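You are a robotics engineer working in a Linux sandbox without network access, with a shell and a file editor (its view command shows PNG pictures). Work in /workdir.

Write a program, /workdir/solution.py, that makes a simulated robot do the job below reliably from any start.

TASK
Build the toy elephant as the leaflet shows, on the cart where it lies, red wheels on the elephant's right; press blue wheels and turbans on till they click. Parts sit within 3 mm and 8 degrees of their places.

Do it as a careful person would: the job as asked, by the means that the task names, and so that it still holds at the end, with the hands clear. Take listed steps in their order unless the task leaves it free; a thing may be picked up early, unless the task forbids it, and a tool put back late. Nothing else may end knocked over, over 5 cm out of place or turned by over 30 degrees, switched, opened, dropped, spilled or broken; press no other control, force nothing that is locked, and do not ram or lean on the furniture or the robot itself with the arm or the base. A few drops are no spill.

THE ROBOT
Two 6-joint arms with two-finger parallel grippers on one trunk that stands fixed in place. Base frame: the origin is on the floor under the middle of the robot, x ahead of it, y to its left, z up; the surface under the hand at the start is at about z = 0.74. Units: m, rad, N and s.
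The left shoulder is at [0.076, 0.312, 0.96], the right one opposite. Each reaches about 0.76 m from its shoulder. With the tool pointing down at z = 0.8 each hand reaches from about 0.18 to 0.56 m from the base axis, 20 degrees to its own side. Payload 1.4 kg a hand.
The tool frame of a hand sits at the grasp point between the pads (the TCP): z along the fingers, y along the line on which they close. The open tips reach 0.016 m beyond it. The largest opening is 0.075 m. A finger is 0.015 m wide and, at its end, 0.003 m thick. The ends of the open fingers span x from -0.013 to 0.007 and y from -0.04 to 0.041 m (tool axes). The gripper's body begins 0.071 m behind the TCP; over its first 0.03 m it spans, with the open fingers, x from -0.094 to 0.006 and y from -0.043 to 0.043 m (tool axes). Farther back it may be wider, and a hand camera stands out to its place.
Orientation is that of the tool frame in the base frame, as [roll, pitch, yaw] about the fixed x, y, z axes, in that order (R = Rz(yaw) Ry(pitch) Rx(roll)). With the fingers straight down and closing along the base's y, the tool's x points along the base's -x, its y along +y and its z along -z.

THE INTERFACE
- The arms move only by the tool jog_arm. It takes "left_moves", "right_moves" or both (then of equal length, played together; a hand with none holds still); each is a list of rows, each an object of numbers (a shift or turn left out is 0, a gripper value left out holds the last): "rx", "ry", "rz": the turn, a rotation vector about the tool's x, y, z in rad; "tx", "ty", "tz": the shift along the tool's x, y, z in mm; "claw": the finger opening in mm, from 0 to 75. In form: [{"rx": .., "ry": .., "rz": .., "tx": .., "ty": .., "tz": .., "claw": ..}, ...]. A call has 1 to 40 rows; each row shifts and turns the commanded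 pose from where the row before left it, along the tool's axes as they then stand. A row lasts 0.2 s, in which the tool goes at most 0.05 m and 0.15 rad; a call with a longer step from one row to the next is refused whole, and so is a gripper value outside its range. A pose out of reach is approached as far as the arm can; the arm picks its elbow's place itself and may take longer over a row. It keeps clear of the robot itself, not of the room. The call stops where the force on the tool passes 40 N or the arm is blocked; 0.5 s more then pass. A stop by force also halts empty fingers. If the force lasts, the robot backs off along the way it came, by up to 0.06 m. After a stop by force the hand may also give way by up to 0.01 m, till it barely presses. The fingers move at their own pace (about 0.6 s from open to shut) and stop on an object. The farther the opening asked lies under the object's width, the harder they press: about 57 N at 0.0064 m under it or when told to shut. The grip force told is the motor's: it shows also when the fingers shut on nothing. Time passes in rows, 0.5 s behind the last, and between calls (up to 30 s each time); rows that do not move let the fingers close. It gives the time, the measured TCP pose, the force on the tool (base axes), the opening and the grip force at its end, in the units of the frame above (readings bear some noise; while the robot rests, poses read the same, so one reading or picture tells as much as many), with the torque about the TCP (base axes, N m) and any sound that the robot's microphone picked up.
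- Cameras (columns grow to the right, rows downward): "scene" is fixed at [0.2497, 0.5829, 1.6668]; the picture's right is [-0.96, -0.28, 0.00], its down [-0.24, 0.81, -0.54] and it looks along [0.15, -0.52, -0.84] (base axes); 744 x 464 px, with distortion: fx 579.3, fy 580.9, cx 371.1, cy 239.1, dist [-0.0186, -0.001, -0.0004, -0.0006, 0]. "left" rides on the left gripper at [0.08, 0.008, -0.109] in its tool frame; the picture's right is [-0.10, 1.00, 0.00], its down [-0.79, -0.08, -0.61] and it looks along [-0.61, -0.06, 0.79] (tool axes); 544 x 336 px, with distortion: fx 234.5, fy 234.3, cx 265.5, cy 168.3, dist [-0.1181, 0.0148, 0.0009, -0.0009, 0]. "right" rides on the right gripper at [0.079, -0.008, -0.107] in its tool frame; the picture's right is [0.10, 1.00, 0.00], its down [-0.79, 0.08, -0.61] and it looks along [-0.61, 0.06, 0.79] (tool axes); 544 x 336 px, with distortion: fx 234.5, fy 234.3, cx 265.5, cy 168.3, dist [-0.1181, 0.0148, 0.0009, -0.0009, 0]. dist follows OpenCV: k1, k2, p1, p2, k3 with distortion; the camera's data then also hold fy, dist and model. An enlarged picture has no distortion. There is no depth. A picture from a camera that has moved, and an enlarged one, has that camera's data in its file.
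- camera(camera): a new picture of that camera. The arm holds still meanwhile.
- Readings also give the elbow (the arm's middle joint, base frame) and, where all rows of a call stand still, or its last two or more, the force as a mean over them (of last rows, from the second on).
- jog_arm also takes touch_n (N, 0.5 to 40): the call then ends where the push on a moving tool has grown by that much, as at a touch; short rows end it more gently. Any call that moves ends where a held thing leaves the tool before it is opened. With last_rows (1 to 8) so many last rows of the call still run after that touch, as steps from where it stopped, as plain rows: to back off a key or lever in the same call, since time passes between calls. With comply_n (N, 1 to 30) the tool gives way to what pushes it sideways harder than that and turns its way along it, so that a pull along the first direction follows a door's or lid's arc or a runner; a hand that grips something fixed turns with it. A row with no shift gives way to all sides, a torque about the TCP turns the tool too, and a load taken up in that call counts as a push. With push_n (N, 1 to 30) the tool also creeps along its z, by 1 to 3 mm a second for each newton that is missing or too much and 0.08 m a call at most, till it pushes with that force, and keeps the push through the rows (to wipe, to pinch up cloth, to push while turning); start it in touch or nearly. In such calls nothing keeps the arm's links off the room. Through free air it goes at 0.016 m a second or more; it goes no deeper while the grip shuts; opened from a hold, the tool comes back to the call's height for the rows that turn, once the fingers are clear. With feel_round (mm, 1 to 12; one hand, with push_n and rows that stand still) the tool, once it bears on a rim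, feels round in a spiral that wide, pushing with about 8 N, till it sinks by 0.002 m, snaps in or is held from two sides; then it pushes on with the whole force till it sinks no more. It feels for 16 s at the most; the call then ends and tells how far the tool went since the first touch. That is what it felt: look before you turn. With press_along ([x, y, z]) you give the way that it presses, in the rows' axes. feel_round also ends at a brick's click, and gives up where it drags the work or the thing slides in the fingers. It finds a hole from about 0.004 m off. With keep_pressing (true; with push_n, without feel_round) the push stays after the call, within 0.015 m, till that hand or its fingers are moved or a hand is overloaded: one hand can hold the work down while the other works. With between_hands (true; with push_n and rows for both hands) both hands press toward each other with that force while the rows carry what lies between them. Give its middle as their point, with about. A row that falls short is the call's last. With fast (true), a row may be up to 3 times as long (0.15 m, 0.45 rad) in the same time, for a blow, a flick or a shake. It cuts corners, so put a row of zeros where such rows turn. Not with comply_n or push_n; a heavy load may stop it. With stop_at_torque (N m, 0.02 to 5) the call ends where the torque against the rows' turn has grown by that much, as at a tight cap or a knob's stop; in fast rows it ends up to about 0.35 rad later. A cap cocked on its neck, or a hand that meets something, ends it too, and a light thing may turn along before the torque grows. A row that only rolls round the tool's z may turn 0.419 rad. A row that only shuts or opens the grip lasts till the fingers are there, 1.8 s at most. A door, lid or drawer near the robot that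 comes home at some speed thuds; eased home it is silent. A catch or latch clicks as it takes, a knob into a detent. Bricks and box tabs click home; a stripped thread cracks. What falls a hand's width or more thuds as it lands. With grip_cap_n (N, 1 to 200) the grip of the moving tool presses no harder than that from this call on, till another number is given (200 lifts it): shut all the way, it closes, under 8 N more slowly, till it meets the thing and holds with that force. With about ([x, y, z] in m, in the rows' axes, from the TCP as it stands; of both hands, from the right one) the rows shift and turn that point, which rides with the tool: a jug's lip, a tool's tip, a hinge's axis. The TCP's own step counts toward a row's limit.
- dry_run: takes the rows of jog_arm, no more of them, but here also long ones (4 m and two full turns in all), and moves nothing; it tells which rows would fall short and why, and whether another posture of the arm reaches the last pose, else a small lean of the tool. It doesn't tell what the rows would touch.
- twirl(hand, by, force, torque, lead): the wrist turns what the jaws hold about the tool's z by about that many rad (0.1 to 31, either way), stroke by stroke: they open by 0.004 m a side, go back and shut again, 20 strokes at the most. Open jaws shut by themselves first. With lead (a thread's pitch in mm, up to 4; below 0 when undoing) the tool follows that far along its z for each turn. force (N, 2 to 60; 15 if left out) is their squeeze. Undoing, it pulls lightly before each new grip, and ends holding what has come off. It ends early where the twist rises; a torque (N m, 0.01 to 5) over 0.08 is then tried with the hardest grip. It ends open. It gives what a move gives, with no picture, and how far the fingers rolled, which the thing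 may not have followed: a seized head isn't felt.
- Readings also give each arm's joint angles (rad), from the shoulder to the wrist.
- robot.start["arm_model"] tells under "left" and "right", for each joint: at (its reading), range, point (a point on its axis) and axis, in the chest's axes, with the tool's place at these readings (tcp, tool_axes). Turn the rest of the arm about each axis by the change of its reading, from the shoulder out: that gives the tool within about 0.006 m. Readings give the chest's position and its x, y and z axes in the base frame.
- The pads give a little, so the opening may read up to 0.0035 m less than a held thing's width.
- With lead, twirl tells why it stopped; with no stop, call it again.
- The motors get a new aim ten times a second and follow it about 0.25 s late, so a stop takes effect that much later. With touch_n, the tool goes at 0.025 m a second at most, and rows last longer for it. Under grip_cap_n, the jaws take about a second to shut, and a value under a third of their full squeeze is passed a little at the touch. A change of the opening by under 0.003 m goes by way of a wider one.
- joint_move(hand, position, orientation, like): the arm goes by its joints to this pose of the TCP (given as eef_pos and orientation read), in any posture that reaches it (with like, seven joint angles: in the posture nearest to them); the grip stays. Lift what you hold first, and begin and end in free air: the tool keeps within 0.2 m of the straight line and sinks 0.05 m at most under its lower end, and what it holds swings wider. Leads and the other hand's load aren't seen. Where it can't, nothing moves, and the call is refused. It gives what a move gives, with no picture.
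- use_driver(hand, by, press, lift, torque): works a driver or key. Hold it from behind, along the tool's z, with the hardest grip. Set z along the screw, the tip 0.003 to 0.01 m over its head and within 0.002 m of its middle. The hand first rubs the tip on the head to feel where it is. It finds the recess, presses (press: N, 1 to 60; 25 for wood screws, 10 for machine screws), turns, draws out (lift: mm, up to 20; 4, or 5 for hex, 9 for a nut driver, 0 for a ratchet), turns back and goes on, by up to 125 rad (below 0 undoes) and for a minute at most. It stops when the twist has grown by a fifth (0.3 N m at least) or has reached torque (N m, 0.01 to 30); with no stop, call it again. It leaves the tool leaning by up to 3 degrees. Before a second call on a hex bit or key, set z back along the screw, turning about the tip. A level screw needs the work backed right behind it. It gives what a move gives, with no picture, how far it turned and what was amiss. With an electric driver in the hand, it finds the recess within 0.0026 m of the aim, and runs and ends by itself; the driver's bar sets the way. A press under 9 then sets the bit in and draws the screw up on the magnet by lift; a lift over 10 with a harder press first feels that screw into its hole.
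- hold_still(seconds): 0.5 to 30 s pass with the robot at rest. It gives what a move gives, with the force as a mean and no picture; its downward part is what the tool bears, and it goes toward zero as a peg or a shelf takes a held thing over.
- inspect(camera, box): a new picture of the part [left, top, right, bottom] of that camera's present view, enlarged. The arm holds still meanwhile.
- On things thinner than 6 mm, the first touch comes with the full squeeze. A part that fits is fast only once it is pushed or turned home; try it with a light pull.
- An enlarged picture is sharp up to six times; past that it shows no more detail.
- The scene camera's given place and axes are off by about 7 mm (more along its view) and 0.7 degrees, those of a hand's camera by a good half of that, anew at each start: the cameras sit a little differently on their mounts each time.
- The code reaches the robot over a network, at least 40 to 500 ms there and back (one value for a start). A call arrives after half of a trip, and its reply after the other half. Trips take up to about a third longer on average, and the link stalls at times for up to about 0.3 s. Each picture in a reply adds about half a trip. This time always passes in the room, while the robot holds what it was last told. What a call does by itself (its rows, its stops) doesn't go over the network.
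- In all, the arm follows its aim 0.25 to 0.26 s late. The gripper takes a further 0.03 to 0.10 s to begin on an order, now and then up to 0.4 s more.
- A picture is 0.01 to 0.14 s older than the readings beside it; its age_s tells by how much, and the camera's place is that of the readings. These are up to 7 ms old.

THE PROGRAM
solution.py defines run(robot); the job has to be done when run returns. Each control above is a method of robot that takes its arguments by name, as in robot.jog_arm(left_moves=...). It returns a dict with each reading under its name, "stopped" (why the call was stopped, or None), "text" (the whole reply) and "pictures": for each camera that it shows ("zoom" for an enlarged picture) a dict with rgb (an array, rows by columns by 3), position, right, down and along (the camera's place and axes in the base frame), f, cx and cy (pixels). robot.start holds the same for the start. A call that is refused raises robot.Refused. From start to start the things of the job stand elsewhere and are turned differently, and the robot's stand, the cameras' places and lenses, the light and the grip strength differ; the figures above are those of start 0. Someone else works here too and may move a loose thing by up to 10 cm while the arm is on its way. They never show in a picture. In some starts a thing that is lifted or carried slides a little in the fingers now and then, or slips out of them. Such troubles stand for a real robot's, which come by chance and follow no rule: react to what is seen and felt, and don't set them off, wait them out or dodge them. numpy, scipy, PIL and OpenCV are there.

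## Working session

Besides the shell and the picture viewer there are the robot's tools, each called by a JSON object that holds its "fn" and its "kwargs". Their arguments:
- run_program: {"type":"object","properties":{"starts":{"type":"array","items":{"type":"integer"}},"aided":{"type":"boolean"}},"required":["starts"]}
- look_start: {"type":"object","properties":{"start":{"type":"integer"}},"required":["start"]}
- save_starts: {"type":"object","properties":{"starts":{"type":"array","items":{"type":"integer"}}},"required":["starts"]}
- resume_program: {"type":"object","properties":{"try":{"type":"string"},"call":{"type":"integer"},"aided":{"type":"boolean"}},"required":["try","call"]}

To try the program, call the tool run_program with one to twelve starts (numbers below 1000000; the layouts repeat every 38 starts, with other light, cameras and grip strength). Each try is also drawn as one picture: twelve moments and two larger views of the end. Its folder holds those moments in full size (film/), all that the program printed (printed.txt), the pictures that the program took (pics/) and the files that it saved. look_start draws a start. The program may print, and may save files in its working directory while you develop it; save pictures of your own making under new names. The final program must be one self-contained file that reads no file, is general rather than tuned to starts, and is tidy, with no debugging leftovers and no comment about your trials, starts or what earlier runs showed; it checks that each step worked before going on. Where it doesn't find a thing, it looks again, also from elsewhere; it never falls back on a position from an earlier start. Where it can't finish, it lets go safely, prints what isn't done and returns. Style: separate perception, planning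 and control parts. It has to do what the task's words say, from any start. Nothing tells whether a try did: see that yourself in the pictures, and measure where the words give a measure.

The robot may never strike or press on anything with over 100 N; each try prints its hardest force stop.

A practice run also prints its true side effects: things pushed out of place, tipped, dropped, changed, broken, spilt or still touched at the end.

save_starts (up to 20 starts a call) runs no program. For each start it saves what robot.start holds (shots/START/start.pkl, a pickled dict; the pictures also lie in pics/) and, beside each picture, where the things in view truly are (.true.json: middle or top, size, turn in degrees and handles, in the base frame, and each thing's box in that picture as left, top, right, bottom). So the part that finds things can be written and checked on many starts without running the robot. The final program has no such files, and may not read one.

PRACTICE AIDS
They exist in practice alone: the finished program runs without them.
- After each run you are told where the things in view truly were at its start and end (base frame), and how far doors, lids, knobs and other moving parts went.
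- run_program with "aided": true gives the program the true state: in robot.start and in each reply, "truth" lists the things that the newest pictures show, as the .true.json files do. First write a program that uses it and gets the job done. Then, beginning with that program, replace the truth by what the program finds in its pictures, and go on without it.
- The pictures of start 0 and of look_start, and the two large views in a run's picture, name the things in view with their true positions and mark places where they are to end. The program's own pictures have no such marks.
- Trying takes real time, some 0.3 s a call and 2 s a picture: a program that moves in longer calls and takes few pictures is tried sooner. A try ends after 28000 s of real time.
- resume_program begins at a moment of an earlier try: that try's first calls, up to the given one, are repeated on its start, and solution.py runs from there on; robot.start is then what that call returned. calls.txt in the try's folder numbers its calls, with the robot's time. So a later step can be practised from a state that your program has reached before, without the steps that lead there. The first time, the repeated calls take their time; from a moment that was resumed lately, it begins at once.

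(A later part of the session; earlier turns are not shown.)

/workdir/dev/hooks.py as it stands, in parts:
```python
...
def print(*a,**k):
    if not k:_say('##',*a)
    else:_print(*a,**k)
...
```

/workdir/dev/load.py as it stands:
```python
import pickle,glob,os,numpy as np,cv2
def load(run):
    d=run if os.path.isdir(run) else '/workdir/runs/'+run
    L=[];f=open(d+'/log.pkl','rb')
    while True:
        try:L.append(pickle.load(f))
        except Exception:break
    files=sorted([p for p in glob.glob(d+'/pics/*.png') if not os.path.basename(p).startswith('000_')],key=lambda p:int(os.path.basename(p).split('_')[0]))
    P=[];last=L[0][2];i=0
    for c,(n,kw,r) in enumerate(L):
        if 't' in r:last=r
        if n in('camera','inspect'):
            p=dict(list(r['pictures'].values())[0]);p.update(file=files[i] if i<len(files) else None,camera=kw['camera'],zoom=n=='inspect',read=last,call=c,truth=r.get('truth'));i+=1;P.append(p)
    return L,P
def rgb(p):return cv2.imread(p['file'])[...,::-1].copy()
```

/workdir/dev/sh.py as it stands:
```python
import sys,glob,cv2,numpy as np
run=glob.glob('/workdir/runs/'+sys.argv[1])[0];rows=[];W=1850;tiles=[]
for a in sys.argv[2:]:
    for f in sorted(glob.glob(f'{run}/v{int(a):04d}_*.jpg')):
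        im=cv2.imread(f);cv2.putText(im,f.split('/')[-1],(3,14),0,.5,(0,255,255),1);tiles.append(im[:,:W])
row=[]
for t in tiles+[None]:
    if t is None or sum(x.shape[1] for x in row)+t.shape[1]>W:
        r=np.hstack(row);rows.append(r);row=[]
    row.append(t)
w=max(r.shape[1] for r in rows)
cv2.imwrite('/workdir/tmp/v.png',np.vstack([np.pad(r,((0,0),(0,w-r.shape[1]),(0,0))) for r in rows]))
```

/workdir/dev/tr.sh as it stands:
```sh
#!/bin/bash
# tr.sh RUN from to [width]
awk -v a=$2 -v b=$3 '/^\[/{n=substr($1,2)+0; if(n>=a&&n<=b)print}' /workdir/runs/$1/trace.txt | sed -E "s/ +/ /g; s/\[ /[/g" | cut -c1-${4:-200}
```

View /workdir/tmp/v.png

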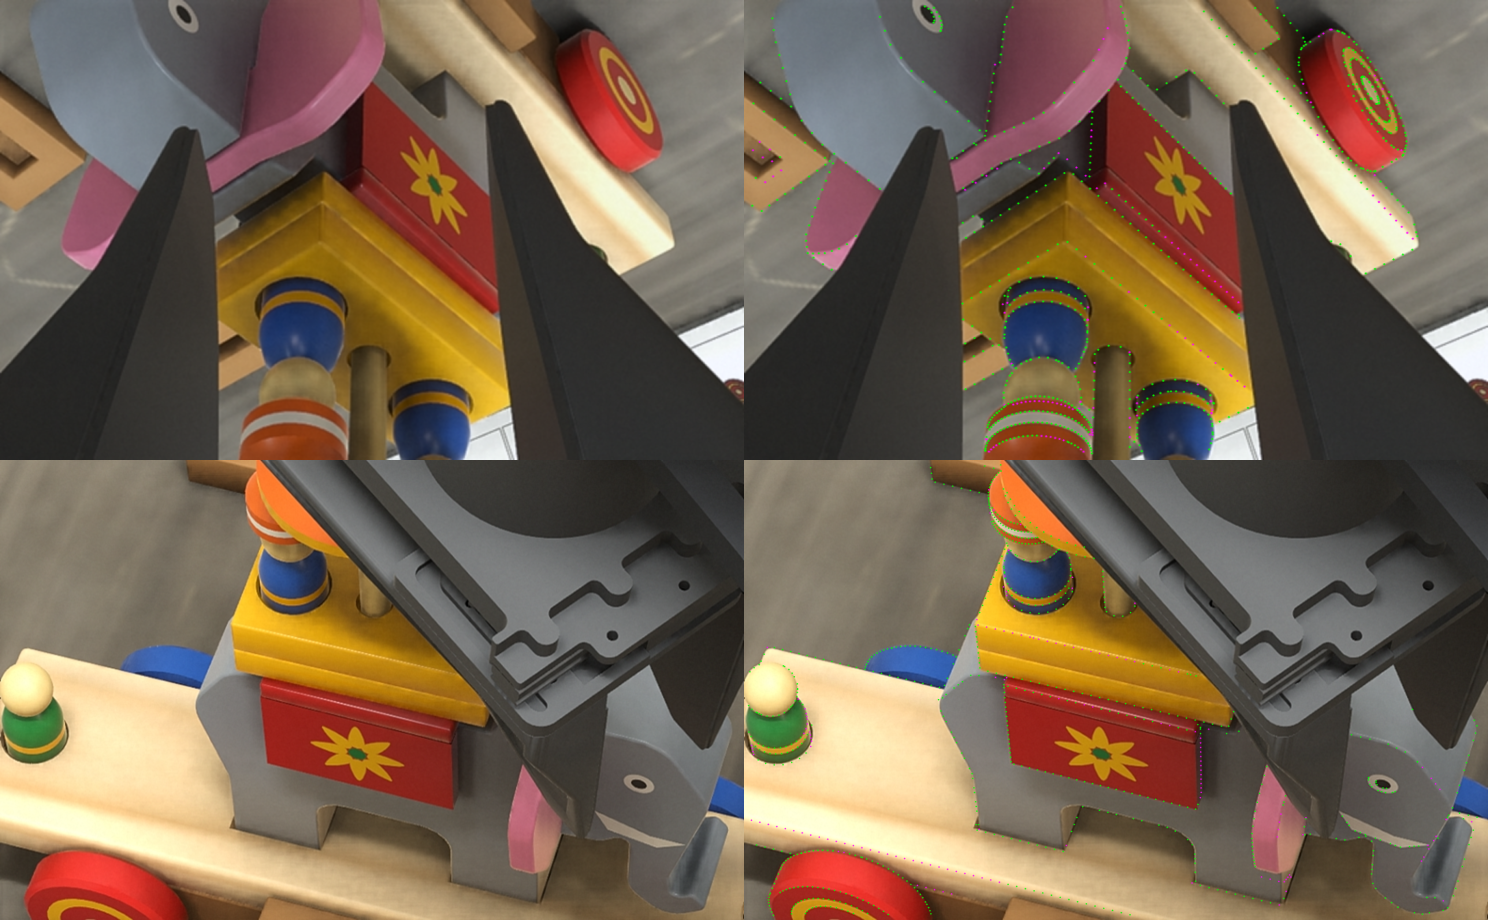

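```bash
cd /workdir && dev/tr.sh 022_start8 512 526 200; dev/tr.sh 022_start2 535 545 200; python dev/sh.py 022_start8 440 522 526; cp tmp/v.png tmp/a.png;  python dev/sh.py 022_start2 545;  python -c "
import cv2,numpy as np
a,b=cv2.imread('tmp/a.png'),cv2.imread('tmp/v.png');w=max(a.shape[1],b.shape[1])
cv2.imwrite('tmp/v.png',cv2.resize(np.vstack([np.pad(r,((0,0),(0,w-r.shape[1]),(0,0))) for r in (a,b)]),None,fx=.8,fy=.8,interpolation=cv2.INTER_AREA))"; for r in runs/022*; do echo $r; grep "##" $r/trace.txt | grep -v "guard\|front axle" | cut -c1-140; done
```

```text
[512] lean -> None 3.0 d=-0.5 lat[-0.4 0.4 -0. ] F[1.3 -0.3 0.6]
[517] follow -> seat True r0.78x114 l0.86x19 / r0.76x109 l0.86x19 err[-2.2 0.8 0.2] sd[0.2, 0.23, 0.18]
[517] inspect -> seat [-0.4 0.3 -0. ] [0.3 0.1 -0.8]
[517] ADVANCE rear rider t=915 real=1264 cpu=102
[518] next_carry rear rider None .
[518] next_carry -> <rider 1.1 to rear rider>
[518] take rider <left c0.0 z[0.0, 0.0, -1.0] x[-1. -0.3 -0. ] at[197.1 55.2 771.2] o36>
[523] follow -> rider True l0.00x102 r0.83x95 l0.00x55 / l0.00x61 r0.05x106 l0.01x34 err[-1.2 -0.1 -0.1] sd[0.22, 0.2, 0.06]
[526] follow -> rider False l0.00x106 / l0.00x107 err[-1.2 -0.1 -0.1] sd[0.22, 0.2, 0.06]
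[526] ## Setback at the rear rider: the rider isn't where it was
[536] follow -> rider True r0.76x99 l0.75x96 / r0.76x99 l0.76x94 err[-3.5 0.5 0.1] sd[0.19, 0.19, 0.15]
[536] inspect -> rear rider [-0.1 -1. -0.1] [0.2 -0.2 0. ]
[536] ADVANCE front rider t=798 real=1181 cpu=103
[540] follow -> turban True r0.88x117 l0.88x116 s0.34x160 / r0.89x117 l0.87x116 s0.34x160 err[-3.9 0.6 0.3] sd[0.19, 0.24, 0.11]
[540] next_carry front rider None .
[540] next_carry -> <rider 1.5 to front rider>
[540] take rider <left c0.1 z[0.33, 0.09, -0.94] x[-0.9 -0.2 -0.3] at[451.7 -67. 770.6] o36>
[545] follow -> rider False l0.03x121 l0.10x91 / l0.12x119 l0.15x90 err[-18. -25.8 15.1] sd[0.06, 0.09, 0.05]
[545] ## Setback at the front rider: the rider isn't where it was
runs/022_start0
runs/022_start10
[686] ## Setback at the parasol: it doesn't sit in its place
runs/022_start17
runs/022_start2
[545] ## Setback at the front rider: the rider isn't where it was
runs/022_start4
[667] ## Setback at the front turban: the front turban doesn't click
[779] ## Setback at the parasol: it doesn't sit in its place
runs/022_start5
[781] ## Setback at the parasol: the parasol sits badly in the hand
runs/022_start8
[417] ## Setback at the seat: stopped in row 13 (left hand): the held thing left the tool; the commanded pose is now the measured one
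[526] ## Setback at the rear rider: the rider isn't where it was
[565] ## Setback at the saddle: the saddle isn't where it was
[628] ## Setback at the saddle: no way to do it was found
[689] ## Setback at the saddle: no way to do it was found
[750] ## Setback at the saddle: no way to do it was found
runs/022_start9
```

View /workdir/tmp/v.png

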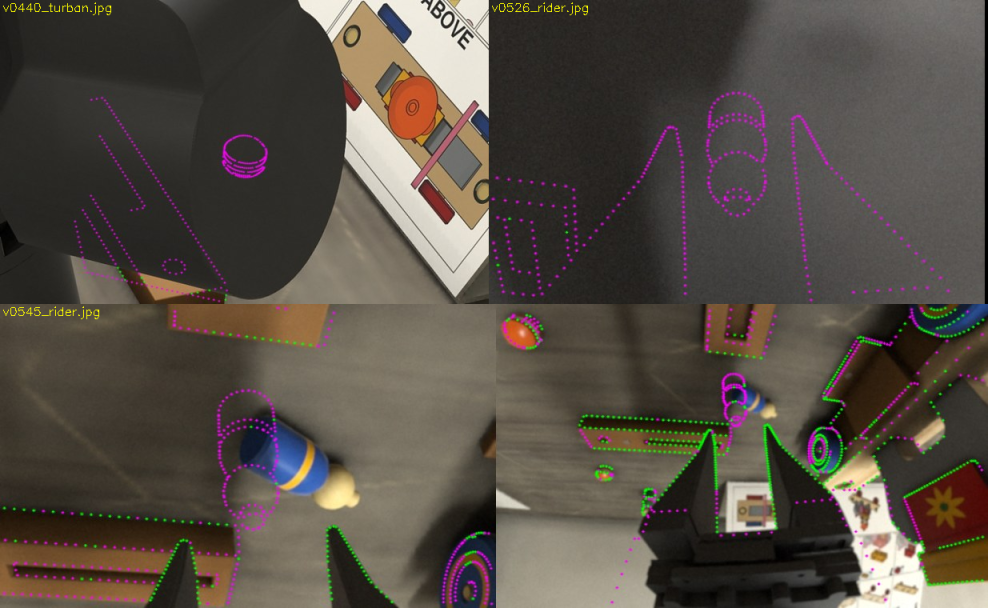

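```bash
cd /workdir/dev && cat > moves.py <<'EOF'
from load import *
import sys
L,P=load(sys.argv[1]);seen={}
for c,(n,kw,r) in enumerate(L):
    for t in r.get('truth') or []:
        if 'centre' in t and sys.argv[2] in t['name']:
            k=(tuple(t['centre']),t.get('yaw'),t.get('tilt'))
            seen.setdefault(k,[]).append(c)
a,b=(int(sys.argv[3]),int(sys.argv[4])) if len(sys.argv)>3 else (0,1e9)
for k,v in seen.items():
    if v[-1]>=a and v[0]<=b:print(v[0],v[-1],k)
EOF
python moves.py 022_start2 rider 0 545 | grep -v "0\.[89][0-9]*)," ; grep -h "ADVANCE" ../runs/022_start2/trace.txt | head -12 | cut -c1-40 | paste - - - -; python moves.py 022_start2 seat 480 900
```

```text
0 510 ((0.608, -0.122, 0.764), -34.0, 0)
0 240 ((0.46, -0.066, 0.764), 164.0, 0)
241 591 ((0.474, -0.04, 0.749), 151.0, 90)
511 511 ((0.607, -0.121, 0.765), -34.0, 0)
512 515 ((0.607, -0.121, 0.79), -34.0, 0)
[39] ADVANCE front axle t=60 real=79 cpu	[84] ADVANCE rear axle t=120 real=153 cp	[114] ADVANCE rear axle t=160 real=208 c	[167] ADVANCE front blue wheel t=224 rea
[206] ADVANCE rear blue wheel t=284 real	[262] ADVANCE elephant t=388 real=536 cp	[293] ADVANCE ears t=440 real=615 cpu=62	[383] ADVANCE saddle t=562 real=806 cpu=
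[460] ADVANCE seat t=692 real=998 cpu=89	[496] ADVANCE rear rider t=738 real=1091	[536] ADVANCE front rider t=798 real=118	[567] ADVANCE front rider t=842 real=124
480 480 ((0.436, 0.08, 0.911), 0.0, 0)
481 481 ((0.435, 0.081, 0.902), 0.0, 0)
482 485 ((0.437, 0.08, 0.908), 0.0, 0)
486 486 ((0.436, 0.08, 0.903), 0.0, 0)
487 487 ((0.436, 0.08, 0.898), 0.0, 0)
488 488 ((0.437, 0.08, 0.895), 0.0, 0)
489 489 ((0.437, 0.08, 0.894), 0.0, 0)
490 532 ((0.437, 0.08, 0.893), 0.0, 0)
531 531 ((0.436, 0.08, 0.893), 0.0, 0)
533 679 ((0.436, 0.079, 0.893), 2.0, 0)
678 678 ((0.436, 0.08, 0.893), 2.0, 0)
680 1039 ((0.436, 0.08, 0.893), 5.0, 0)
720 720 ((0.436, 0.08, 0.893), 5.0, 1)
827 912 ((0.437, 0.08, 0.893), 5.0, 0)
```

```bash
cd /workdir && dev/tr.sh 022_start2 206 262 200; dev/tr.sh 022_start2 528 536 200;  dev/tr.sh 022_start2 672 684 200; ls runs/022_start2 | grep "v02[345]"; python dev/sh.py 022_start2 238 239 240 241 242 243 244 245
```

```text
[206] follow -> wheel True r0.88x160 / r0.88x160 err[-4.9 -1.8 1.7] sd[0.17, 0.33, 0.24]
[206] inspect -> front blue wheel [0.7 -1.1 -0.2] [1.1 -0. 0.2]
[206] ADVANCE rear blue wheel t=284 real=374 cpu=44
[208] follow -> turban True s0.88x160 / s0.88x160 err[-4.2 -0.1 0.4] sd[0.19, 0.29, 0.12]
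[208] next_carry rear blue wheel <left c0.5 z[-0.0, -0.54, -0.84] x[-1. -0. 0.] at[507.9 133.3 780.1] o0> .
[208] next_carry -> <wheel 2.0 to rear blue wheel>
[208] take wheel <right c0.8 z[0.0, 0.5, -0.87] x[-0. -0.9 -0.5] at[313.6 -84.3 771.5] o65>
[213] follow -> wheel True r0.86x160 l0.79x160 s0.85x160 r0.86x157 / r0.85x160 l0.78x160 s0.85x160 r0.86x157 err[-4.2 -0.8 0.3] sd[0.09, 0.13, 0.07]
[219] follow -> wheel True r0.73x160 l0.71x160 s0.82x160 / r0.72x160 l0.68x160 s0.81x160 err[-4.1 -0.6 0.3] sd[0.1, 0.16, 0.06]
[226] follow -> wheel True r0.61x160 l0.74x160 s0.88x86 / r0.61x160 l0.71x160 s0.85x91 err[-4.3 -0.5 1.1] sd[0.1, 0.18, 0.12] inhand[-10.9 -0. 9.2][0.863, -0.008, -0.506] w46.3
[226] bring <wheel 2.0 to rear blue wheel>
[228] follow -> wheel True r0.65x160 / r0.64x160 err[-4.4 -0.6 -0.1] sd[0.15, 0.37, 0.2] inhand[-10.8 -0. 9.1][0.864, -0.006, -0.503] w46.3
[228] back <left c0.5 z[-0.0, -0.54, -0.84] x[-1. -0. 0.] at[507.9 133.3 780.1] o0> axle
[234] follow -> axle True l0.89x160 s0.91x160 l0.89x160 / l0.88x160 s0.89x159 l0.90x160 err[-4.3 0.2 0.8] sd[0.13, 0.17, 0.17]
[237] insert <right c0.6 z[0.0, 0.51, -0.86] x[-0. -0.9 -0.5] at[507.5 25.9 770.2] o65> rear blue wheel <left c0.5 z[-0.0, -0.54, -0.84] x[-1. -0. 0.] at[507.9 133.3 780.1] o0>
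[243] settle -> None 21.7 d=22.2 lat[0.9 0. 1.2] F[-2.9 -0.9 0.3]
[247] settle -> None 16.7 d=17.9 lat[0.2 -0. -0. ] F[-5.7 -1.8 0.2]
[249] follow -> wheel True r0.65x160 s0.80x51 / r0.64x160 s0.78x50 err[-4.9 -0.8 0.4] sd[0.12, 0.18, 0.13] inhand[-10.8 -0. 9.2][0.863, -0.006, -0.505] w46.3
[249] settle -> None 16.7 d=16.8 lat[-0.1 -0. -0.2] F[-5.7 -1.8 0.2]
[251] follow -> wheel True r0.63x160 s0.59x51 / r0.62x160 s0.68x49 err[-5.7 -1.9 -0.5] sd[0.11, 0.17, 0.13] inhand[-10.8 -0.1 9. ][0.865, 0.01, -0.502] w46.3
[252] settle -> None 15.2 d=14.8 lat[0.2 0. 0.5] F[3.5 0.8 -0.6]
[255] feed -> True 0.0 d=0.6 lat[-0.1 -0. -0.1] F[2.9 0. -1.1]
[256] !! heard: snap
[256] lean -> None 4.0 d=-2.5 lat[0.3 0. 1.2] F[-3.7 -5.6 -0.8]
[262] follow -> wheel True r0.86x160 / r0.86x160 err[-4.2 -1.8 1.7] sd[0.17, 0.35, 0.29]
[262] inspect -> rear blue wheel [0.7 0.7 0.1] [0.8 0. 0.4]
[262] ADVANCE elephant t=388 real=536 cpu=55
[530] feed -> True 0.0 d=1.1 lat[0. -0.1 0. ] F[-0.7 -2. -1.1]
[531] lean -> None 3.0 d=0.0 lat[-0.3 -0.2 0. ] F[1.6 0.4 3.1]
[536] follow -> rider True r0.76x99 l0.75x96 / r0.76x99 l0.76x94 err[-3.5 0.5 0.1] sd[0.19, 0.19, 0.15]
[536] inspect -> rear rider [-0.1 -1. -0.1] [0.2 -0.2 0. ]
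[536] ADVANCE front rider t=798 real=1181 cpu=103
[674] settle -> None 14.5 d=15.0 lat[0. 0.6 -0. ] F[1.4 -0.4 0.4]
[677] feed -> True 0.0 d=0.6 lat[0.3 -0.5 0. ] F[-0.1 -0.6 1.1]
[678] lean -> None 3.0 d=-0.7 lat[-0.8 0.3 -0. ] F[-0.3 1. 1.3]
[684] follow -> rider True l0.75x93 r0.74x101 s0.78x90 / l0.74x95 r0.73x101 s0.78x89 err[-3.7 0.2 -0.1] sd[0.14, 0.18, 0.13]
[684] inspect -> front rider [-0.2 1.2 -0.3] [-0.2 0.2 -0. ]
[684] ADVANCE rear turban t=1028 real=1484 cpu=137
v0234_axle.jpg
v0249_wheel.jpg
v0251_wheel.jpgTraceback (most recent call last):
  File "/workdir/dev/sh.py", line 9, in <module>
    r=np.hstack(row);rows.append(r);row=[]
    return _nx.concatenate(arrs, 1, dtype=dtype, casting=casting)
           ~~~~~~~~~~~~~~~^^^^^^^^^^^^^^^^^^^^^^^^^^^^^^^^^^^^^^^
ValueError: need at least one array to concatenate
```

View /workdir/tmp/v.png

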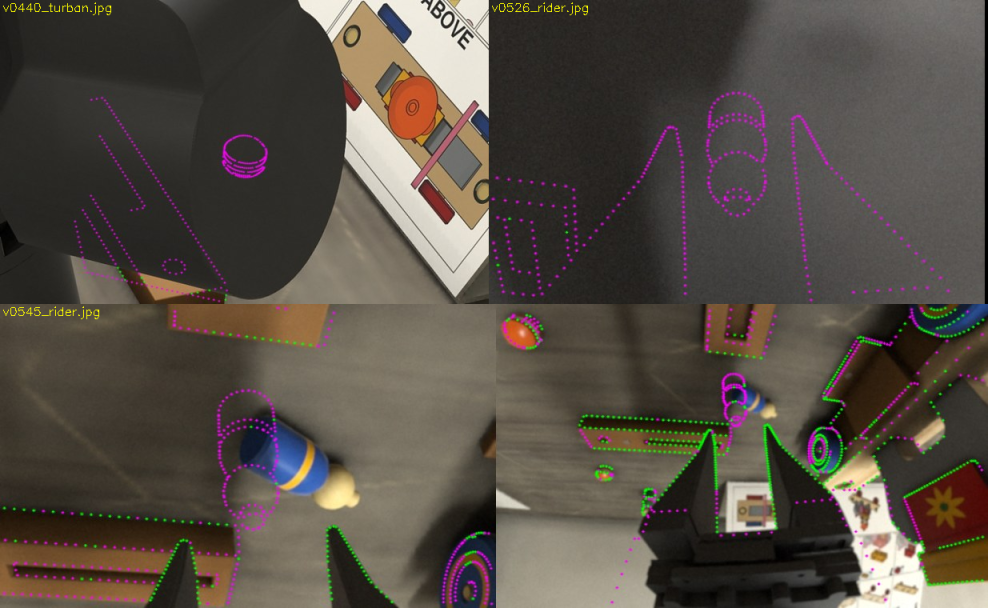

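```bash
cd /workdir/dev && cat > calls.py <<'EOF'
from load import *
import sys
np.set_printoptions(precision=1,suppress=True,linewidth=200)
L,P=load(sys.argv[1]);h=sys.argv[2]
for c in range(int(sys.argv[3]),int(sys.argv[4])+1):
    n,kw,r=L[c]
    if n=='jog_arm' and h+'_moves' in kw:
        rows=kw[h+'_moves']
        print(c,len(rows),np.array([sum(x.get(k,0) for x in rows) for k in('tx','ty','tz')]),np.array(r[h+'_eef_pos'])*1e3,np.degrees(r[h+'_joint angles'] if h+'_joint angles' in r else r[h+'_joints'])[[0,1,3,4,5,6]],r[h+'_contact_force'],r[h+'_gripper_width'],[ (t['centre'],t.get('yaw'),t.get('tilt')) for t in r.get('truth') or [] if len(sys.argv)>5 and sys.argv[5] in t['name']])
EOF
python calls.py 022_start2 right 226 244 rider | cut -c1-260
```

```text
227 13 [ -62.8 -191.6   67.9] [509.    8.1 771.8] [ 30.   62.9  57.6  42.2  63.5 -54.1] [-4.5, -1.6, 0.0] 0.0463 [([0.608, -0.122, 0.764], -34.0, 0), ([0.46, -0.066, 0.764], 164.0, 0)]
229 40 [ 219.3 -288.6 -397.1] [ 221.3 -523.5 1020.9] [-53.6  -5.7 100.3  67.3  91.4   1.6] [0.3, -0.4, -0.8] 0.0463 [([0.608, -0.122, 0.764], -34.0, 0), ([0.46, -0.066, 0.764], 164.0, 0)]
230 1 [ 0.3 -2.1 -0.6] [ 219.3 -524.8 1021.7] [-54.   -5.8 100.2  67.4  91.5   1.8] [0.8, 0.7, -0.7] 0.0463 [([0.608, -0.122, 0.764], -34.0, 0), ([0.46, -0.066, 0.764], 164.0, 0)]
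238 40 [ 46.3 147.6  58.9] [ 292.8 -392.6  957.5] [-24.3 -13.4 121.4  52.2  85.5  -2.4] [0.4, -1.6, 1.0] 0.0463 [([0.608, -0.122, 0.764], -34.0, 0), ([0.46, -0.066, 0.764], 164.0, 0)]
239 40 [-36.  128.2  92.6] [ 365.3 -259.   893.3] [  3.7   0.5 124.9  32.3  80.3  -9.1] [-1.3, -0.3, -0.1] 0.0463 [([0.608, -0.122, 0.764], -34.0, 0), ([0.46, -0.066, 0.764], 164.0, 0)]
240 40 [-86.9  64.5 118.6] [ 436.4 -125.9  834. ] [ 20.5  26.8 107.1  23.2  72.4 -26.9] [-1.2, -1.5, 0.2] 0.0463 [([0.608, -0.122, 0.764], -34.0, 0), ([0.46, -0.066, 0.764], 164.0, 0)]
241 40 [-95.3 -22.8 124.6] [508.5   5.  773.5] [ 29.9  62.   59.   41.6  64.1 -53.3] [3.9, 0.7, -1.4] 0.0463 [([0.608, -0.122, 0.764], -34.0, 0), ([0.474, -0.04, 0.749], 151.0, 90)]
242 1 [-2.1 -1.7  3. ] [510.6   8.3 771.2] [ 30.1  63.6  56.3  42.9  64.  -54.1] [-3.9, -1.4, 0.2] 0.0463 [([0.608, -0.122, 0.764], -34.0, 0), ([0.474, -0.04, 0.749], 151.0, 90)]
243 1 [-3.8  0.  -1.7] [510.9  10.3 773.9] [ 30.1  63.7  55.6  43.6  63.6 -54.5] [-2.9, -0.9, 0.3] 0.0463 [([0.608, -0.122, 0.764], -34.0, 0), ([0.474, -0.04, 0.749], 151.0, 90)]
244 2 [-1.9 -0.2  5.4] [510.   14.8 771.1] [ 30.6  64.3  54.9  43.4  63.7 -54. ] [-3.5, -1.7, 1.0] 0.0463 [([0.608, -0.122, 0.764], -34.0, 0), ([0.474, -0.04, 0.749], 151.0, 90)]
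```

```bash
cd /workdir && dev/tr.sh 022_start4 640 672 230 | grep -v "axle"; grep "ADVANCE\|inspect -> front turban" runs/022_start4/trace.txt | sed -n 14,22p | cut -c1-80; cd dev; python moves.py 022_start4 turban 655 680; python calls.py 022_start4 left 656 670 | cut -c1-150
```

```text
[640] follow -> turban True l0.91x83 l0.93x43 / l0.90x81 l0.93x44 err[5.6 -2.5 -0.1] sd[0.14, 0.13, 0.06]
[644] follow -> turban True l0.89x90 / l0.90x89 err[5.8 -2.6 -0.1] sd[0.2, 0.18, 0.06]
[648] follow -> turban True l0.90x71 / l0.89x64 err[6.5 -2.9 -0.1] sd[0.2, 0.26, 0.49] inhand[-2.5 -0.1 21. ][0.367, 0.0, -0.93] w19.6
[648] bring <turban 2.3 to front turban>
[652] follow -> turban True l0.68x52 / l0.78x80 err[5.2 -3.4 0.4] sd[0.2, 0.22, 0.61] inhand[-2.8 -0.1 19.8][0.461, 0.011, -0.887] w19.6
[652] insert <left c0.7 z[0.27, 0.26, -0.93] x[0.7 0.6 0.4] at[515.7 123.2 954. ] o39> front turban
[652] view -> right False [-369.7 -560.7 163.7]
[653] settle -> None 15.0 d=15.2 lat[-0.7 -0.4 -0. ] F[2.1 -2.3 -0.3]
[655] settle -> None 10.0 d=9.3 lat[-0.1 -0. -0. ] F[-2.3 2.1 -2.1]
[656] follow -> turban True l0.79x69 / l0.80x59 err[5.4 -3.7 0.9] sd[0.18, 0.2, 0.47] inhand[-2.9 -0.1 20. ][0.46, 0.014, -0.888] w19.6
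[657] settle -> None 8.5 d=8.2 lat[-0. -0.2 -0. ] F[1.6 -2.8 0.2]
[658] feed -> True 0.0 d=2.4 lat[-0.3 -0.2 -0. ] F[0.9 -1.4 1. ]
[659] lean -> None 4.0 d=-0.2 lat[-2.5 -1.2 -0. ] F[-2.4 2.1 0.5]
[660] lean -> None 7.0 d=-2.3 lat[-2.2 0. -0. ] F[-5.1 4.2 5.5]
[661] lean -> None 10.0 d=-3.3 lat[-2.9 -1.4 -0. ] F[2. -1.1 11. ]
[662] lean -> None 13.0 d=-4.6 lat[-3. -1.1 -0. ] F[-4.5 2.7 11.2]
[663] lean -> None 16.0 d=-4.9 lat[-2.9 -1.2 -0. ] F[-1.9 0.5 16.3]
[664] lean -> None 19.0 d=-5.7 lat[-3.2 -1.1 -0. ] F[-3.9 1.6 18.4]
[665] lean -> None 22.0 d=-6.5 lat[-3.9 -0.6 -0. ] F[-3.4 2.1 21.9]
[666] lean -> None 25.0 d=-8.8 lat[-4.6 -0.6 -0. ] F[-1.9 -1.2 25.9]
[667] ## Setback at the front turban: the front turban doesn't click
[669] put_back left
[670] follow -> turban True l0.78x72 / l0.80x58 / l0.80x60 err[5.6 -3.3 -0.1] sd[0.2, 0.23, 0.5] inhand[-2.9 -0.1 20.1][0.456, 0.015, -0.89] w19.6
[670] bring <turban 1.2 to [395.6 49.8 739.8]>
[672] follow -> turban True l0.82x80 / l0.85x83 err[4.9 -2.5 0.9] sd[0.28, 0.29, 0.67] inhand[-3. -0.2 20.1][0.467, 0.024, -0.884] w19.6
[672] set_down <left c1.2 z[0.4, 0.22, -0.89] x[0.8 0.5 0.5] at[389.9 46.6 759. ] o39> .
[562] ADVANCE front rider t=910 real=1253 cpu=102
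[598] ADVANCE rear turban t=965 real=1337 cpu=108
[635] ADVANCE front turban t=1017 real=1416 cpu=114
[701] ADVANCE front turban t=1132 real=1611 cpu=131
[735]  inspect -> front turban [-0.4  0.4  0.3] [-0.2  1.1  0. ]
[735] ADVANCE parasol t=1192 real=1694 cpu=139
[809]  inspect -> front turban [-0.1  0.1  0.2] [-1.   0.9  0. ]
[810] ADVANCE parasol t=1330 real=1911 cpu=170
[846] ADVANCE rear guard t=1397 real=1997 cpu=179
632 658 ((0.559, 0.13, 0.942), -56.0, 0)
655 656 ((0.514, 0.13, 0.95), -9.0, 8)
657 657 ((0.514, 0.129, 0.949), -9.0, 8)
658 658 ((0.514, 0.13, 0.944), -9.0, 8)
659 659 ((0.512, 0.129, 0.942), -9.0, 7)
659 659 ((0.559, 0.13, 0.942), -56.0, 1)
660 660 ((0.513, 0.13, 0.941), -9.0, 8)
660 660 ((0.558, 0.13, 0.943), -56.0, 1)
661 661 ((0.512, 0.129, 0.94), -9.0, 8)
661 666 ((0.558, 0.13, 0.943), -56.0, 2)
662 664 ((0.513, 0.129, 0.94), -9.0, 8)
662 664 ((0.558, 0.13, 0.943), -57.0, 2)
663 665 ((0.513, 0.13, 0.94), -9.0, 8)
666 666 ((0.513, 0.129, 0.939), -9.0, 8)
667 667 ((0.514, 0.13, 0.941), -9.0, 9)
667 728 ((0.56, 0.13, 0.942), -56.0, 0)
668 668 ((0.514, 0.13, 0.942), -9.0, 9)
669 670 ((0.514, 0.13, 0.96), -9.0, 9)
671 672 ((0.391, 0.053, 0.772), -22.0, 7)
673 673 ((0.392, 0.051, 0.762), -22.0, 8)
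674 675 ((0.391, 0.052, 0.749), -23.0, 8)
676 712 ((0.391, 0.052, 0.748), -23.0, 0)
657 1 [-0.1 -1.6  1.6] [512.7 128.1 957. ] [  34.2   40.8   63.1   71.6  116.6 -103.6] [1.6, -2.8, 0.2] 0.0196 []
658 3 [-3.3  0.3  6.2] [512.4 127.9 951.3] [  34.3   40.8   64.5   70.3  116.6 -103.6] [0.9, -1.4, 1.0] 0.0196 []
659 3 [-14.8  -2.7  14.6] [510.4 127.1 948.8] [  34.3   40.8   64.6   70.5  116.  -103.5] [-2.4, 2.1, 0.5] 0.0196 []
660 3 [-10.5  -3.2  13. ] [510.8 128.6 946.7] [  34.2   40.6   65.5   69.7  116.2 -103.5] [-5.1, 4.2, 5.5] 0.0196 []
661 3 [-11.5  -2.1  14.3] [510.2 127.3 945.6] [  34.4   40.6   65.8   69.5  116.2 -103.6] [2.0, -1.1, 11.0] 0.0196 []
662 3 [-9.3 -2.9 12.5] [510.4 128.3 944.2] [  34.3   40.8   65.7   69.5  116.3 -103.4] [-4.5, 2.7, 11.2] 0.0196 []
663 3 [-9.2 -3.1 12.3] [510.5 128.3 943.9] [  34.3   40.6   66.3   69.   116.3 -103.6] [-1.9, 0.5, 16.3] 0.0196 []
664 3 [-9.2 -2.  11.7] [510.3 128.4 943. ] [  34.3   40.9   65.9   69.3  116.2 -103.5] [-3.9, 1.6, 18.4] 0.0196 []
665 3 [-9.5 -4.9 11.2] [509.6 128.9 942.2] [  34.3   40.6   66.5   69.   116.1 -103.7] [-3.4, 2.1, 21.9] 0.0196 []
666 3 [-8.5 -1.3 12.7] [509.  128.9 939.9] [  34.3   41.    66.4   69.2  116.1 -103.4] [-1.9, -1.2, 25.9] 0.0196 []
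667 11 [ 72.7  17.5 -93.8] [512.6 129.6 948.3] [  34.4   40.3   66.4   68.5  117.8 -103.7] [-2.3, 0.6, 0.5] 0.0196 []
668 2 [ 6.5  1.7 -6.2] [512.9 129.  949.3] [  34.6   40.3   66.5   68.4  118.  -103.6] [0.5, -1.3, 1.1] 0.0196 []
669 5 [ 10.3   0.1 -19.5] [513.2 129.  966.9] [  34.5   40.1   62.7   72.2  118.1 -103.6] [-2.1, 2.2, -1.4] 0.0196 []
```

```bash
cd /workdir && dev/tr.sh 022_start10 655 686 230;  cd dev; python calls.py 022_start10 left 676 686 parasol | cut -c1-200; cd ..; dev/tr.sh 022_start5 762 790 250
```

```text
[657] follow -> parasol True r0.87x158 / r0.88x155 err[14. 1.3 1. ] sd[0.21, 0.21, 0.07]
[661] follow -> parasol True r0.85x144 / r0.84x143 err[13.6 1.5 1. ] sd[0.21, 0.27, 0.4] inhand[72.1 -0.4 6.3][-1.0, 0.011, 0.001] w54.0
[661] bring <parasol 2.8 to parasol>
[665] follow -> parasol True r0.73x160 s0.00x160 / r0.72x160 s0.00x160 err[12.9 1.3 -0.6] sd[0.17, 0.32, 0.18] inhand[71.7 -0.5 6.8][-1.0, 0.012, 0.004] w54.0
[665] insert <right c2.0 z[-0.24, 0.97, -0.01] x[-0. -0. -1.] at[402.6 176.5 964.2] o74> parasol
[667] view -> left True [-178.8 -150.7 153. ]
[668] settle -> None 21.0 d=20.2 lat[-0.1 -0.1 -0. ] F[-0.5 -1. -0.4]
[670] settle -> None 16.0 d=16.6 lat[0.5 0.1 0. ] F[-0.8 -0.6 -0.3]
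[673] follow -> parasol True r0.76x160 s0.66x160 l0.76x86 / r0.76x160 s0.66x160 l0.77x89 err[13.2 1.3 -0.2] sd[0.12, 0.17, 0.12] inhand[71.6 -0.6 7.4][-1.0, 0.014, -0.007] w54.0
[676] settle -> None 14.5 d=14.4 lat[0.3 0. 0. ] F[-0.9 -1.1 -0.4]
[678] stir -> None 0.0 d=1.6 lat[-2.7 -0.5 -0. ] F[0.8 0.6 -1.2]
[679] feed -> True 0.0 d=0.6 lat[-1.2 0.9 -0. ] F[-1.6 -0.8 0.4]
[680] lean -> None 3.0 d=-1.2 lat[-1.7 -0.2 -0. ] F[0.2 0.8 1.9]
[686] follow -> parasol True r0.63x160 l0.76x150 s0.69x160 / r0.62x160 l0.78x149 s0.67x160 err[12.9 2. -0.6] sd[0.13, 0.18, 0.11]
[686] inspect -> parasol [-0.8 -0. 0.1] [-3.1 3.2 -0. ]
[686] ## Setback at the parasol: it doesn't sit in its place
[762] follow -> parasol True r0.38x104 l0.40x93 s0.00x89 / r0.88x131 l0.81x156 s0.02x154 err[7.9 4.9 0.3] sd[0.19, 0.29, 0.21]
[762] ADVANCE parasol t=1107 real=1644 cpu=136
[766] follow -> parasol True r0.87x131 l0.79x156 s0.02x157 / r0.87x132 l0.77x156 s0.03x154 err[7.8 4.9 0.3] sd[0.18, 0.25, 0.18]
[766] next_carry parasol None .
[766] next_carry -> <parasol 3.9 to parasol>
[766] take parasol <right c0.4 z[0.22, 0.59, -0.78] x[0.3 0.7 0.6] at[459.4 -256.8 800.4] o26>
[771] follow -> parasol True r0.90x97 l0.79x156 s0.02x159 r0.88x73 / r0.89x98 l0.80x154 s0.02x159 r0.88x72 err[7.7 4.9 0.3] sd[0.14, 0.15, 0.15]
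[776] follow -> parasol True r0.88x89 l0.81x122 s0.02x115 / r0.90x89 l0.81x122 s0.03x116 err[7.9 4.9 0.3] sd[0.16, 0.18, 0.13]
[781] follow -> parasol True l0.77x140 r0.83x53 s0.16x136 / l0.74x141 r0.80x53 s0.15x141 err[7.9 4.7 0.3] sd[0.16, 0.22, 0.22] inhand[26. -0.1 10.8][-0.991, 0.003, 0.135] w6.6
[781] bring <parasol 3.9 to parasol>
[781] ## Setback at the parasol: the parasol sits badly in the hand
[782] put_back right
[785] follow -> parasol True l0.78x141 r0.77x53 s0.15x140 / l0.77x140 r0.83x52 s0.13x139 / l0.75x140 r0.75x55 s0.14x140 err[7.8 4.6 0.2] sd[0.15, 0.2, 0.23] inhand[25.8 -0.1 10.8][-0.991, 0.002, 0.135] w6.6
[785] bring <parasol 0.2 to [438.9 -227.6 808.7]>
[789] follow -> parasol True l0.84x64 r0.87x49 s0.00x134 / l0.85x63 r0.88x48 s0.00x136 err[8. 4.8 0.7] sd[0.15, 0.2, 0.24] inhand[25.8 -0. 11. ][-0.991, 0.004, 0.134] w6.6
[789] set_down <right c0.2 z[0.0, 0.52, -0.86] x[0. 0.9 0.5] at[439. -255.3 804.5] o26> .
```

```bash
cd /workdir && ls && wc -l src/*
```

```text
dev
pics
runs
shots
solution.py
src
start0
tmp
   183 src/a_geometry.py
   219 src/b_solids.py
   233 src/c_shapes.py
   279 src/d_vision.py
   228 src/e_belief.py
   310 src/f_world.py
   474 src/g_plan.py
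   133 src/h_control.py
   140 src/i_lookout.py
   264 src/j_fitter.py
   122 src/k_builder.py
  2585 total
```

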